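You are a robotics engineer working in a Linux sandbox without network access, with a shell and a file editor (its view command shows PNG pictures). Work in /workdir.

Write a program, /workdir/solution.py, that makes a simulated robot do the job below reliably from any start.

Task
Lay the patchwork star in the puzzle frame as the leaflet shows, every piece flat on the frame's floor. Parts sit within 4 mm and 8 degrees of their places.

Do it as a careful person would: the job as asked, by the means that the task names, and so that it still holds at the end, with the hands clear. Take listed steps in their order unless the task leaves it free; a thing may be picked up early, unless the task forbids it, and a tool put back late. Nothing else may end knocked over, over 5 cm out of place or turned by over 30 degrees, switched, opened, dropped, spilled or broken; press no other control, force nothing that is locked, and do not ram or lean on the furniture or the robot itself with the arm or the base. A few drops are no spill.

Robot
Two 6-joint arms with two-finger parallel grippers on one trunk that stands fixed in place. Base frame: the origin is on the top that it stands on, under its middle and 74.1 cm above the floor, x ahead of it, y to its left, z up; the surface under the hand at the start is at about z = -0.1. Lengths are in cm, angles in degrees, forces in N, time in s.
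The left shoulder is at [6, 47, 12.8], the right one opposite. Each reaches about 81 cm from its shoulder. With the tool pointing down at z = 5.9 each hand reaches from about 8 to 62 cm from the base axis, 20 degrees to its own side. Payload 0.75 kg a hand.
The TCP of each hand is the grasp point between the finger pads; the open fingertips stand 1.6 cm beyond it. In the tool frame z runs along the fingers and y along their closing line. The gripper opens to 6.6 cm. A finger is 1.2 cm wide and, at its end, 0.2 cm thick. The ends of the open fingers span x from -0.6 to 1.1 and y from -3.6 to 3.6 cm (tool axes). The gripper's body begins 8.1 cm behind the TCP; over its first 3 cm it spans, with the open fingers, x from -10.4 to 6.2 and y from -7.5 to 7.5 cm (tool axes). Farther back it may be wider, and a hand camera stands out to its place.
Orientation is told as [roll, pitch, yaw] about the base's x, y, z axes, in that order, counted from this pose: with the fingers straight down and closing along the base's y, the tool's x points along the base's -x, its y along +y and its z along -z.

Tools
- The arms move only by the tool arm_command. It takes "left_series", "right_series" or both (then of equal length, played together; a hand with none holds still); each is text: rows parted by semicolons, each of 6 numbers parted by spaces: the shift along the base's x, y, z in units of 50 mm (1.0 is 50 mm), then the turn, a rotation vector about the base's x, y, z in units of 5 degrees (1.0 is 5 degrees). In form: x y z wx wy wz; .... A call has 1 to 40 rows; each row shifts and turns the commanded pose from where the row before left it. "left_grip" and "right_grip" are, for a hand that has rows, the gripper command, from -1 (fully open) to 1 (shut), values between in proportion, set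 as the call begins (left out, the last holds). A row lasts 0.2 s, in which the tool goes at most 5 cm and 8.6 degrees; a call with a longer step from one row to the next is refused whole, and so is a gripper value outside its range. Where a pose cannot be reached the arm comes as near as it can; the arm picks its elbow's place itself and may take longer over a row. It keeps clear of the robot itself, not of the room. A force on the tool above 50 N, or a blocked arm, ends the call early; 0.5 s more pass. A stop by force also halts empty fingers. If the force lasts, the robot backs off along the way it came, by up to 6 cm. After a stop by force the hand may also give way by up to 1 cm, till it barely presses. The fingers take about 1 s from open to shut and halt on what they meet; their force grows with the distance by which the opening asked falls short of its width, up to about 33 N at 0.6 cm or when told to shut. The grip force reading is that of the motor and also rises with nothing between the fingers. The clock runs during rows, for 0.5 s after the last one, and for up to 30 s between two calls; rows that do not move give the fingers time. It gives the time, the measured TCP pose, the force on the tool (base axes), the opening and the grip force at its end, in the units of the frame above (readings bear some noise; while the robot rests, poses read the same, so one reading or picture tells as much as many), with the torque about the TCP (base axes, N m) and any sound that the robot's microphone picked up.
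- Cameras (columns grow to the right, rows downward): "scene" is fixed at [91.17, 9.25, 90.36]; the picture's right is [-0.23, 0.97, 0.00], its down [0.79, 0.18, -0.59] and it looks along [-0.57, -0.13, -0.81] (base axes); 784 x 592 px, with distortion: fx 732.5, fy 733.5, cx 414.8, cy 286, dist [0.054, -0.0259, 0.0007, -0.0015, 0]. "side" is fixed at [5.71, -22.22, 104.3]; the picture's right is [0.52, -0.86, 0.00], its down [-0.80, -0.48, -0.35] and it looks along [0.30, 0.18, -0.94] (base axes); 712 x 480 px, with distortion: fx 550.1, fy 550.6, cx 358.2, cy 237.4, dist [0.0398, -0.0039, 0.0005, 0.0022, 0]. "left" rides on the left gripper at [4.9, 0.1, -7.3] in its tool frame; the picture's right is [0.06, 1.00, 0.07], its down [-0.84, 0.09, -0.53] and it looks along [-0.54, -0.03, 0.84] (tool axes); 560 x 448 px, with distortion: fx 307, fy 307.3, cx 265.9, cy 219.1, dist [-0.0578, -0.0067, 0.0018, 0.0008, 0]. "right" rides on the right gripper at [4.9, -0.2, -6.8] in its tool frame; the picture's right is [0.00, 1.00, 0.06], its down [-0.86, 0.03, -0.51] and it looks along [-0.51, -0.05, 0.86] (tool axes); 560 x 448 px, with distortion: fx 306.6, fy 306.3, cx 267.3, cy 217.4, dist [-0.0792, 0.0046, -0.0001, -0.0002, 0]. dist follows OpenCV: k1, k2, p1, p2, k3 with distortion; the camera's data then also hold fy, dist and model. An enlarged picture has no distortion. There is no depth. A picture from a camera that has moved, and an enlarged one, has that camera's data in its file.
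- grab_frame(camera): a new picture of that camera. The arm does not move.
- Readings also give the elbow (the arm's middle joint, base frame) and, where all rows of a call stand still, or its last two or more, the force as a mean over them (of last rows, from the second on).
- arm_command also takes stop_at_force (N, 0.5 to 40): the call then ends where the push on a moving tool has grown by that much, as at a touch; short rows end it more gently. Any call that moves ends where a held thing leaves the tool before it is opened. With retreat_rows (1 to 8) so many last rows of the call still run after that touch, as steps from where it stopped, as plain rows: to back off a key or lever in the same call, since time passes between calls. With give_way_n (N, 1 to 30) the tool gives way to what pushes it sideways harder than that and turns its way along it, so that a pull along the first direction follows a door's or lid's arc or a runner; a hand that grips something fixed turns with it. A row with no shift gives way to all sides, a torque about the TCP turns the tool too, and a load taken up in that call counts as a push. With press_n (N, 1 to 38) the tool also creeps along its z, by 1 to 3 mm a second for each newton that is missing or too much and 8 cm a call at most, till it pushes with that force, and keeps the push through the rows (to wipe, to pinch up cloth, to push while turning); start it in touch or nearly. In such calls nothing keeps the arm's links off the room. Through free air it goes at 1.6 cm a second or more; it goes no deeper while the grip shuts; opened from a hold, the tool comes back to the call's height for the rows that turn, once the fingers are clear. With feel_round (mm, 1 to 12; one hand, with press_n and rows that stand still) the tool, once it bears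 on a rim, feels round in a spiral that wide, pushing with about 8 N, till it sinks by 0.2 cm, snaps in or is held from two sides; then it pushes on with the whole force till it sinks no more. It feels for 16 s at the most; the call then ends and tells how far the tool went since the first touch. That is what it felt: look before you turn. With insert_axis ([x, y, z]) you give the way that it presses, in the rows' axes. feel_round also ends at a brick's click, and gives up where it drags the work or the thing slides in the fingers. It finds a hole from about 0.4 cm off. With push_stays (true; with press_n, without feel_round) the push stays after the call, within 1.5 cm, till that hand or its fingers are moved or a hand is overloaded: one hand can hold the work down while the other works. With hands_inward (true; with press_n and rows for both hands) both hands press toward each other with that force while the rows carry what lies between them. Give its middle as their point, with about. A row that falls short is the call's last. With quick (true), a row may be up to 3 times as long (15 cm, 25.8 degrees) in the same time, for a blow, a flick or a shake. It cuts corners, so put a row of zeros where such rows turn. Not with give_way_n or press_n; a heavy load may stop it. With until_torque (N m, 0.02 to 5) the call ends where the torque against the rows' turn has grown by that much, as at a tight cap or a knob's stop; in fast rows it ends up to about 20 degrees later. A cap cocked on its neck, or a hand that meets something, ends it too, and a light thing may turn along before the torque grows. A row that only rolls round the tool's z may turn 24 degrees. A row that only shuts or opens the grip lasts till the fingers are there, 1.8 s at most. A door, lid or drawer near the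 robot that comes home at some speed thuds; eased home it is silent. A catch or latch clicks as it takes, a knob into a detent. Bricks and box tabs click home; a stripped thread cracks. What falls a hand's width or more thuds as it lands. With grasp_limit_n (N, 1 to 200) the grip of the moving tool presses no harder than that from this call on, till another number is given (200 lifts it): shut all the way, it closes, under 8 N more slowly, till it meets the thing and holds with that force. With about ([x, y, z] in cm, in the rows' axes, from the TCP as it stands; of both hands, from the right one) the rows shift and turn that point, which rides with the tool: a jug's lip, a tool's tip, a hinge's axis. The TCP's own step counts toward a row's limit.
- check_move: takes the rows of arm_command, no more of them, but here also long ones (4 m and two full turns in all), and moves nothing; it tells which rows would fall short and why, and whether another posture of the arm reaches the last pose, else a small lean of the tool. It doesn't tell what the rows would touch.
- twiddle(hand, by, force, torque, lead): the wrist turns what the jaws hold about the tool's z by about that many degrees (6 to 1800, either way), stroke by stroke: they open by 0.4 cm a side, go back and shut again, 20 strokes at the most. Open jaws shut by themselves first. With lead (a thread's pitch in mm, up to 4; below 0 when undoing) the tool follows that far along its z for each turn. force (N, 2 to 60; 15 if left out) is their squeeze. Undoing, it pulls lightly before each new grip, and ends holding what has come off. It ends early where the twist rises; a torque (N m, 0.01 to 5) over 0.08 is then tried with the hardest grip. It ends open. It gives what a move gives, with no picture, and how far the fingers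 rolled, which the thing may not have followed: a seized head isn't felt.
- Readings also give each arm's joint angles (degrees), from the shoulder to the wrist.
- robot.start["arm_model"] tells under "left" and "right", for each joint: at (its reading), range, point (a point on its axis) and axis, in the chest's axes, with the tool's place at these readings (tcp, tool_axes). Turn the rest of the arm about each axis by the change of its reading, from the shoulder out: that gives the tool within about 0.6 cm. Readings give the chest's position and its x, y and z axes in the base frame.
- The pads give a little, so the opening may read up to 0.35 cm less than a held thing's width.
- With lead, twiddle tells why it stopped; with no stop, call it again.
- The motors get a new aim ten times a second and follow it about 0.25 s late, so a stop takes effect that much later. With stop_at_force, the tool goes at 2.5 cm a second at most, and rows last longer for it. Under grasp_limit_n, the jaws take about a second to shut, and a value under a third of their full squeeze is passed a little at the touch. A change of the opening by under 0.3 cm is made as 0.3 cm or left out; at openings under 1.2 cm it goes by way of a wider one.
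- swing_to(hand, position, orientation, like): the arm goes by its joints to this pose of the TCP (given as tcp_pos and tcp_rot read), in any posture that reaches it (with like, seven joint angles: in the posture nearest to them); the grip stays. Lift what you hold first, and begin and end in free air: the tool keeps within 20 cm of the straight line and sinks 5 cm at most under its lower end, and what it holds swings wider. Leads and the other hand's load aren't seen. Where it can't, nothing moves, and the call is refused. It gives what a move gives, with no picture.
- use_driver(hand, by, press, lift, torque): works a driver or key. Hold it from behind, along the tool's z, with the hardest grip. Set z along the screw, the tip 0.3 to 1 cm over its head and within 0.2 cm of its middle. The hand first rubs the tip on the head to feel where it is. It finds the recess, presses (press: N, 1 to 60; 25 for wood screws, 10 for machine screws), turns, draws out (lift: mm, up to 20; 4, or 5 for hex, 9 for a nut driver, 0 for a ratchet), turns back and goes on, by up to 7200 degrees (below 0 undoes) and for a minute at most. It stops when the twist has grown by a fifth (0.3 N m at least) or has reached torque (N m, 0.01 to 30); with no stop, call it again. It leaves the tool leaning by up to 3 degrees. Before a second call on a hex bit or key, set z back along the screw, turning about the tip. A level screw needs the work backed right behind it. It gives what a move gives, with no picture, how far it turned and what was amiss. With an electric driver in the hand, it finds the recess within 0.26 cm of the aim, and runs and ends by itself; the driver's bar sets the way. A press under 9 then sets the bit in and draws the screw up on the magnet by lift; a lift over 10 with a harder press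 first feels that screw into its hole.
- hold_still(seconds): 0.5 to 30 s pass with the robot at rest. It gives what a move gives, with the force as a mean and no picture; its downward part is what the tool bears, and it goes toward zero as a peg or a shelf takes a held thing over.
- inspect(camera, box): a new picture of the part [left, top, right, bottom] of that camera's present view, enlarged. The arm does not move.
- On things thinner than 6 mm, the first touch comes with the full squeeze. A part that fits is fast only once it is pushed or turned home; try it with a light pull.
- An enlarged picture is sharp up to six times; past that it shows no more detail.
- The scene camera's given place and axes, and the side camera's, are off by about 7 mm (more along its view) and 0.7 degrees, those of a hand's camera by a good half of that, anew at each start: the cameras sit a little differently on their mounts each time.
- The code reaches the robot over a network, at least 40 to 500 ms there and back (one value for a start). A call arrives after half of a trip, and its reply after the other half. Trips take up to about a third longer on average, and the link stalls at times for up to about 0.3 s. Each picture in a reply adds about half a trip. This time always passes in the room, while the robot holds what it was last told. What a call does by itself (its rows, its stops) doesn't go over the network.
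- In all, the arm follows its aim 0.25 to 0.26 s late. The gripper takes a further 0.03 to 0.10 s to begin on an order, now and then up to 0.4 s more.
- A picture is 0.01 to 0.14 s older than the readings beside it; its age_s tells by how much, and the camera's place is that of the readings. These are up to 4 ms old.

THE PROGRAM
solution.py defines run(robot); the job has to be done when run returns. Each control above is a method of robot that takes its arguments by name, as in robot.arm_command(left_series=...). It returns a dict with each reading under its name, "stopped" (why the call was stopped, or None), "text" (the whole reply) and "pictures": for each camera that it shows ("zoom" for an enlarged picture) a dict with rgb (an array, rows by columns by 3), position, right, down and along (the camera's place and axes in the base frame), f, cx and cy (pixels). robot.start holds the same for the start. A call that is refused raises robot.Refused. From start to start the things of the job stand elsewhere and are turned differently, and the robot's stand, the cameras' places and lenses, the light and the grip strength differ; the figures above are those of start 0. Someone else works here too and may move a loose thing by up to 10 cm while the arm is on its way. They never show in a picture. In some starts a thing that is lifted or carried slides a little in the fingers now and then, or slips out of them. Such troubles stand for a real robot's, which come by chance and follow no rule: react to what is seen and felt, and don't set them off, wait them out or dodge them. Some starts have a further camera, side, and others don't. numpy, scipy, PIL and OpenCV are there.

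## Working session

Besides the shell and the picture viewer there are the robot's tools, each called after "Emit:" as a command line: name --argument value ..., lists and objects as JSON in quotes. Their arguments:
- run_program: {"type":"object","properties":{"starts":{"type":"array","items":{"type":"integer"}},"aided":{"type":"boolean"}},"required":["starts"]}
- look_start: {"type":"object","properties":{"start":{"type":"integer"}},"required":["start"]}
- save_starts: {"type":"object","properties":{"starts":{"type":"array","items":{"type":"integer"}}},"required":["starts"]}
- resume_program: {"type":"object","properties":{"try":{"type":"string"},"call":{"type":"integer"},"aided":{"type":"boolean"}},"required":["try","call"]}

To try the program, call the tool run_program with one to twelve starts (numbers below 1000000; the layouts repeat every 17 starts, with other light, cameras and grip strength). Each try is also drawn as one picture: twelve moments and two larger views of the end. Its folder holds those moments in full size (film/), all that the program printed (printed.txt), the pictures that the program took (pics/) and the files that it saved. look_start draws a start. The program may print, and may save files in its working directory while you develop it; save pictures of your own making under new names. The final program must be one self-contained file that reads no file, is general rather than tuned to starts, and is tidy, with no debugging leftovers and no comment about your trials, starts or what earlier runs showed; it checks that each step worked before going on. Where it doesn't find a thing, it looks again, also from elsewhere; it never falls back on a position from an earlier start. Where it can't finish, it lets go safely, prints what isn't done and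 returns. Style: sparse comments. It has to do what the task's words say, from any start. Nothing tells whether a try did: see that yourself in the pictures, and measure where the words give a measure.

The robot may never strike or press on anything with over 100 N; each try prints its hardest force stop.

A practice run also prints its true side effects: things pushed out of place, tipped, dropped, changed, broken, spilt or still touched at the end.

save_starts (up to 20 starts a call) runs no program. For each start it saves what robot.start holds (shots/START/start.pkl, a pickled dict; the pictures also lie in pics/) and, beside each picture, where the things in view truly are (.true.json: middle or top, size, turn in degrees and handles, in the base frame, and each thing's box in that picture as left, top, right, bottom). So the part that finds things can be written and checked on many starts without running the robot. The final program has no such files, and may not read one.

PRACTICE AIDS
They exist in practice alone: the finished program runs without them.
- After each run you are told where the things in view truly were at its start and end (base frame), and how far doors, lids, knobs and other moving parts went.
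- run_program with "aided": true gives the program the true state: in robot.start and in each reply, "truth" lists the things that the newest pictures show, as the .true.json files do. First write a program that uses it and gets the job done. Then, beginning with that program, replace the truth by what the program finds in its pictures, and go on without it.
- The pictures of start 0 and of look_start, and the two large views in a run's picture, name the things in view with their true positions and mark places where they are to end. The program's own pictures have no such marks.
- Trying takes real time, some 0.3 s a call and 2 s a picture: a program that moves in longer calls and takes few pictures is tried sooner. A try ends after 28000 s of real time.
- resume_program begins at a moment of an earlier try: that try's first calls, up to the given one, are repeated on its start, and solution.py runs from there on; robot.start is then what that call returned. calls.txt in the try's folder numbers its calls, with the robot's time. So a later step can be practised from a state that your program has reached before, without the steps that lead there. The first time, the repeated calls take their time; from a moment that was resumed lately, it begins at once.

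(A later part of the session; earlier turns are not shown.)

Emit:
run_program --starts '[0,4,12,13,14,15]' --aided true

```text
start 0: the program ran to its end; ended at 1695 s after 818 calls; force stops 0; side effects: none; picture: runs/016_start0/film.png
truly, at the start (base frame, cm): puzzle frame middle [35.3, 1.4, 1.0], turned -97.0 degrees; large square middle [45.9, -27.1, 1.7], turned 55.0 degrees; red triangle middle [40.6, 36.1, 1.7], turned -97.0 degrees; red triangle middle [39.1, 30.1, 1.7], turned 160.0 degrees; red triangle middle [50.4, 20.6, 1.7], turned -95.0 degrees; red triangle middle [41.1, -40.2, 1.7], turned -83.0 degrees; blue triangle middle [30.4, 21.7, 1.7], turned 140.0 degrees; blue triangle middle [30.3, 37.2, 1.7], turned -35.0 degrees; blue triangle middle [47.7, 28.2, 1.7], turned -120.0 degrees; blue triangle middle [49.8, -35.1, 1.7], turned -115.0 degrees; large triangle middle [29.6, -21.4, 1.7], turned 141.0 degrees; large triangle middle [14.2, -23.8, 1.2], turned -40.0 degrees; large triangle middle [34.6, -24.4, 1.7], turned 76.0 degrees; large triangle middle [34.2, -37.1, 1.7], turned 175.0 degrees; small square middle [14.3, 24.9, 1.2], turned 13.0 degrees; small square middle [42.1, 20.6, 1.7], turned -152.0 degrees
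truly, at the end (base frame, cm): puzzle frame middle [34.4, 1.6, 1.0], turned -100.0 degrees; large square middle [34.3, 1.5, 2.5], turned 80.0 degrees; red triangle middle [33.4, 8.1, 2.5], turned -10.0 degrees; red triangle middle [27.8, 0.5, 2.5], turned 81.0 degrees; red triangle middle [41.0, 2.6, 2.5], turned -100.0 degrees; red triangle middle [35.4, -5.0, 2.5], turned 170.0 degrees; blue triangle middle [28.5, 4.7, 2.5], turned 170.0 degrees; blue triangle middle [37.6, 7.5, 2.5], turned 78.0 degrees; blue triangle middle [31.2, -4.3, 2.5], turned -99.0 degrees; blue triangle middle [40.2, -1.5, 2.5], turned -11.0 degrees; large triangle middle [26.2, 3.0, 2.5], turned 125.0 degrees; large triangle middle [35.7, 9.8, 2.5], turned 35.0 degrees; large triangle middle [42.7, 0.3, 2.5], turned -55.0 degrees; large triangle middle [33.0, -6.7, 2.5], turned -145.0 degrees; small square middle [27.2, -3.6, 2.5], turned -10.0 degrees; small square middle [41.7, 6.7, 2.5], turned 170.0 degrees
The star is laid.
truth max [2.01 1.44 0.   2.  ]

start 4: the program ran to its end; ended at 1572 s after 800 calls; force stops 0; side effects: none; picture: runs/016_start4/film.png
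truly, at the start (base frame, cm): puzzle frame middle [35.9, 0.0, 0.7], turned -86.0 degrees; large square middle [43.6, -23.1, 1.5], turned 81.0 degrees; red triangle middle [23.4, 34.7, 1.5], turned -57.0 degrees; red triangle middle [47.7, -34.6, 1.5], turned -76.0 degrees; red triangle middle [43.2, 19.3, 1.5], turned -131.0 degrees; red triangle middle [48.8, -37.2, 1.5], turned 110.0 degrees; blue triangle middle [28.5, 20.1, 1.5], turned 4.0 degrees; blue triangle middle [33.7, 39.2, 1.5], turned 11.0 degrees; blue triangle middle [34.0, 31.8, 1.5], turned 44.0 degrees; blue triangle middle [42.0, 31.3, 1.5], turned 41.0 degrees; large triangle middle [13.3, -21.1, 1.0], turned 144.0 degrees; large triangle middle [26.2, -40.3, 1.5], turned 144.0 degrees; large triangle middle [36.3, -25.9, 1.5], turned -43.0 degrees; large triangle middle [34.0, -40.2, 1.5], turned -170.0 degrees; small square middle [10.2, 12.9, 1.0], turned -70.0 degrees; small square middle [32.4, 22.8, 1.5], turned 59.0 degrees
truly, at the end (base frame, cm): puzzle frame middle [36.0, -0.4, 0.7], turned -85.0 degrees; large square middle [36.1, -0.4, 2.3], turned 94.0 degrees; red triangle middle [33.3, 6.1, 2.3], turned 5.0 degrees; red triangle middle [38.8, -6.9, 2.3], turned -175.0 degrees; red triangle middle [42.5, 2.5, 2.3], turned -85.0 degrees; red triangle middle [29.6, -3.0, 2.3], turned 94.0 degrees; blue triangle middle [34.3, -7.2, 2.3], turned -86.0 degrees; blue triangle middle [42.9, -2.1, 2.3], turned 5.0 degrees; blue triangle middle [29.2, 1.3, 2.3], turned -175.0 degrees; blue triangle middle [37.7, 6.5, 2.3], turned 94.0 degrees; large triangle middle [35.3, 8.4, 2.3], turned 50.0 degrees; large triangle middle [27.2, -1.0, 2.3], turned 140.0 degrees; large triangle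 middle [44.8, 0.4, 2.3], turned -40.0 degrees; large triangle middle [36.8, -9.2, 2.3], turned -130.0 degrees; small square middle [29.9, -7.6, 2.3], turned -85.0 degrees; small square middle [28.8, 5.7, 2.3], turned 95.0 degrees
The star is laid.
truth max [1.84 0.22 0.   1.  ]

start 12: the program ran to its end; ended at 2139 s after 956 calls; force stops 0; side effects: none; picture: runs/016_start12/film.png
truly, at the start (base frame, cm): puzzle frame middle [41.5, -9.2, 0.1], turned -106.0 degrees; large square middle [47.0, -34.2, 0.9], turned 25.0 degrees; red triangle middle [27.7, 32.7, 0.9], turned 127.0 degrees; red triangle middle [40.8, 29.6, 0.9], turned -116.0 degrees; red triangle middle [48.3, 13.5, 0.9], turned -137.0 degrees; red triangle middle [51.0, -49.4, 0.9], turned -67.0 degrees; blue triangle middle [29.8, 13.9, 0.9], turned 46.0 degrees; blue triangle middle [37.3, 23.6, 0.9], turned 168.0 degrees; blue triangle middle [47.5, 21.6, 0.9], turned -161.0 degrees; blue triangle middle [51.5, -41.0, 0.9], turned -82.0 degrees; large triangle middle [14.5, -23.1, 0.4], turned 136.0 degrees; large triangle middle [29.8, -47.8, 0.9], turned 111.0 degrees; large triangle middle [37.2, -34.3, 0.9], turned -154.0 degrees; large triangle middle [36.0, -46.5, 0.9], turned 161.0 degrees; small square middle [29.0, 21.5, 0.9], turned 9.0 degrees; small square middle [36.7, 13.5, 0.9], turned 75.0 degrees
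truly, at the end (base frame, cm): puzzle frame middle [41.4, -8.4, 0.1], turned -105.0 degrees; large square middle [41.5, -8.4, 1.7], turned -15.0 degrees; red triangle middle [34.6, -8.9, 1.7], turned 76.0 degrees; red triangle middle [48.1, -8.0, 1.7], turned -104.0 degrees; red triangle middle [40.9, -1.7, 1.7], turned -14.0 degrees; red triangle middle [42.0, -15.1, 1.7], turned 165.0 degrees; blue triangle middle [47.0, -12.1, 1.7], turned -15.0 degrees; blue triangle middle [35.7, -4.8, 1.7], turned 165.0 degrees; blue triangle middle [45.2, -2.8, 1.7], turned 75.0 degrees; blue triangle middle [37.7, -14.1, 1.7], turned -105.0 degrees; large triangle middle [33.2, -6.3, 1.7], turned 120.0 degrees; large triangle middle [43.4, -0.2, 1.7], turned 30.0 degrees; large triangle middle [39.2, -16.6, 1.7], turned -150.0 degrees; large triangle middle [49.6, -10.6, 1.7], turned -60.0 degrees; small square middle [36.8, -0.6, 1.7], turned -15.0 degrees; small square middle [33.6, -13.0, 1.7], turned -15.0 degrees
The star is laid.
truth max [1.98 0.47 0.   1.  ]

start 13: the program ran to its end; ended at 1677 s after 759 calls; force stops 0; side effects: none; picture: runs/016_start13/film.png
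truly, at the start (base frame, cm): puzzle frame middle [38.0, 0.9, 0.5], turned -85.0 degrees; large square middle [40.2, -19.9, 1.3], turned 90.0 degrees; red triangle middle [25.9, 38.1, 1.3], turned -105.0 degrees; red triangle middle [33.3, 33.8, 1.3], turned 38.0 degrees; red triangle middle [32.2, 37.9, 1.3], turned 99.0 degrees; red triangle middle [44.5, -37.6, 1.3], turned -71.0 degrees; blue triangle middle [12.1, 21.0, 0.8], turned -35.0 degrees; blue triangle middle [46.1, 22.8, 1.3], turned -54.0 degrees; blue triangle middle [40.9, 30.1, 1.3], turned 39.0 degrees; blue triangle middle [44.2, -29.8, 1.3], turned -103.0 degrees; large triangle middle [9.2, -19.4, 0.8], turned 122.0 degrees; large triangle middle [20.7, -35.5, 1.3], turned 120.0 degrees; large triangle middle [29.2, -22.3, 1.3], turned 146.0 degrees; large triangle middle [33.4, -35.8, 1.3], turned -56.0 degrees; small square middle [22.6, 31.0, 1.3], turned 27.0 degrees; small square middle [36.6, 20.7, 1.3], turned -35.0 degrees
truly, at the end (base frame, cm): puzzle frame middle [37.4, 1.0, 0.5], turned -85.0 degrees; large square middle [37.4, 0.9, 2.2], turned 95.0 degrees; red triangle middle [31.0, -1.9, 2.2], turned 95.0 degrees; red triangle middle [34.7, 7.5, 2.2], turned 5.0 degrees; red triangle middle [44.0, 3.8, 2.2], turned -85.0 degrees; red triangle middle [40.4, -5.5, 2.2], turned -175.0 degrees; blue triangle middle [30.6, 2.6, 2.2], turned -174.0 degrees; blue triangle middle [44.3, -0.8, 2.2], turned 5.0 degrees; blue triangle middle [39.2, 7.8, 2.2], turned 96.0 degrees; blue triangle middle [35.7, -5.9, 2.2], turned -85.0 degrees; large triangle middle [28.6, 0.1, 2.2], turned 140.0 degrees; large triangle middle [36.7, 9.8, 2.2], turned 50.0 degrees; large triangle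 middle [46.3, 1.7, 2.2], turned -41.0 degrees; large triangle middle [38.1, -7.9, 2.2], turned -130.0 degrees; small square middle [30.2, 7.1, 2.2], turned 5.0 degrees; small square middle [31.3, -6.2, 2.2], turned 5.0 degrees
The star is laid.
truth max [2.34 0.91 0.   1.  ]

start 14: the program ran to its end; ended at 1644 s after 841 calls; force stops 0; side effects: none; picture: runs/016_start14/film.png
truly, at the start (base frame, cm): puzzle frame middle [39.2, 1.5, 0.7], turned -174.0 degrees; large square middle [46.1, -20.4, 1.6], turned 96.0 degrees; red triangle middle [24.1, 35.9, 1.6], turned -88.0 degrees; red triangle middle [35.5, 31.0, 1.6], turned -88.0 degrees; red triangle middle [27.2, 20.5, 1.6], turned 3.0 degrees; red triangle middle [47.7, -35.2, 1.6], turned 95.0 degrees; blue triangle middle [44.4, 21.9, 1.6], turned 96.0 degrees; blue triangle middle [31.9, 37.3, 1.6], turned 81.0 degrees; blue triangle middle [41.2, 28.6, 1.6], turned 121.0 degrees; blue triangle middle [48.5, -30.4, 1.6], turned -164.0 degrees; large triangle middle [14.9, -31.9, 1.0], turned 175.0 degrees; large triangle middle [26.7, -32.9, 1.6], turned 163.0 degrees; large triangle middle [31.4, -24.6, 1.6], turned -166.0 degrees; large triangle middle [33.4, -34.8, 1.6], turned 107.0 degrees; small square middle [24.1, 27.8, 1.6], turned 19.0 degrees; small square middle [36.5, 19.9, 1.6], turned 179.0 degrees
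truly, at the end (base frame, cm): puzzle frame middle [38.8, 2.5, 0.7], turned -174.0 degrees; large square middle [38.8, 2.4, 2.5], turned 96.0 degrees; red triangle middle [32.2, -0.7, 2.5], turned 96.0 degrees; red triangle middle [45.5, 5.7, 2.5], turned -84.0 degrees; red triangle middle [35.7, 9.2, 2.5], turned 6.0 degrees; red triangle middle [41.8, -4.2, 2.5], turned -174.0 degrees; blue triangle middle [40.4, 9.8, 2.5], turned 94.0 degrees; blue triangle middle [46.0, 0.9, 2.5], turned 6.0 degrees; blue triangle middle [31.6, 4.1, 2.5], turned -174.0 degrees; blue triangle middle [37.2, -4.7, 2.5], turned -84.0 degrees; large triangle middle [48.0, 3.5, 2.5], turned -39.0 degrees; large triangle middle [29.7, 1.5, 2.5], turned 141.0 degrees; large triangle middle [39.8, -6.7, 2.5], turned -129.0 degrees; large triangle middle [37.7, 11.7, 2.5], turned 51.0 degrees; small square middle [31.2, 8.7, 2.5], turned 6.0 degrees; small square middle [32.7, -5.1, 2.5], turned -174.0 degrees
The star is laid.
truth max [2.24 1.66 0.   2.  ]

start 15: the program ran to its end; ended at 1672 s after 886 calls; force stops 0; side effects: none; picture: runs/016_start15/film.png
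truly, at the start (base frame, cm): puzzle frame middle [36.2, -11.5, 0.9], turned 7.0 degrees; large square middle [45.2, -32.4, 1.7], turned 92.0 degrees; red triangle middle [35.9, 22.7, 1.7], turned -88.0 degrees; red triangle middle [47.2, 21.2, 1.7], turned 173.0 degrees; red triangle middle [44.0, 13.8, 1.7], turned 132.0 degrees; red triangle middle [46.5, -49.4, 1.7], turned 126.0 degrees; blue triangle middle [27.3, 13.9, 1.7], turned 109.0 degrees; blue triangle middle [35.5, 30.0, 1.7], turned 146.0 degrees; blue triangle middle [26.3, 30.4, 1.7], turned -21.0 degrees; blue triangle middle [48.9, -41.6, 1.7], turned -88.0 degrees; large triangle middle [28.7, -36.0, 1.7], turned -35.0 degrees; large triangle middle [30.3, -47.8, 1.7], turned -62.0 degrees; large triangle middle [32.2, -34.4, 1.7], turned 137.0 degrees; large triangle middle [36.3, -47.8, 1.7], turned -34.0 degrees; small square middle [27.7, 21.4, 1.7], turned 92.0 degrees; small square middle [37.9, 14.0, 1.7], turned 153.0 degrees
truly, at the end (base frame, cm): puzzle frame middle [35.6, -11.2, 0.9], turned 8.0 degrees; large square middle [35.6, -11.3, 2.7], turned 98.0 degrees; red triangle middle [42.4, -8.0, 2.7], turned -82.0 degrees; red triangle middle [28.9, -14.6, 2.7], turned 99.0 degrees; red triangle middle [32.2, -4.5, 2.7], turned 8.0 degrees; red triangle middle [39.0, -17.9, 2.7], turned -172.0 degrees; blue triangle middle [43.1, -12.7, 2.7], turned 8.0 degrees; blue triangle middle [28.3, -9.7, 2.7], turned -172.0 degrees; blue triangle middle [37.1, -3.8, 2.7], turned 97.0 degrees; blue triangle middle [34.2, -18.6, 2.7], turned -82.0 degrees; large triangle middle [34.1, -1.9, 2.7], turned 53.0 degrees; large triangle middle [36.9, -20.5, 2.7], turned -127.0 degrees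; large triangle middle [26.4, -12.5, 2.7], turned 144.0 degrees; large triangle middle [45.0, -9.9, 2.7], turned -37.0 degrees; small square middle [27.6, -5.2, 2.7], turned 98.0 degrees; small square middle [41.7, -3.2, 2.7], turned -172.0 degrees
The star is laid.
truth max [2.65 0.71 0.   1.  ]
```

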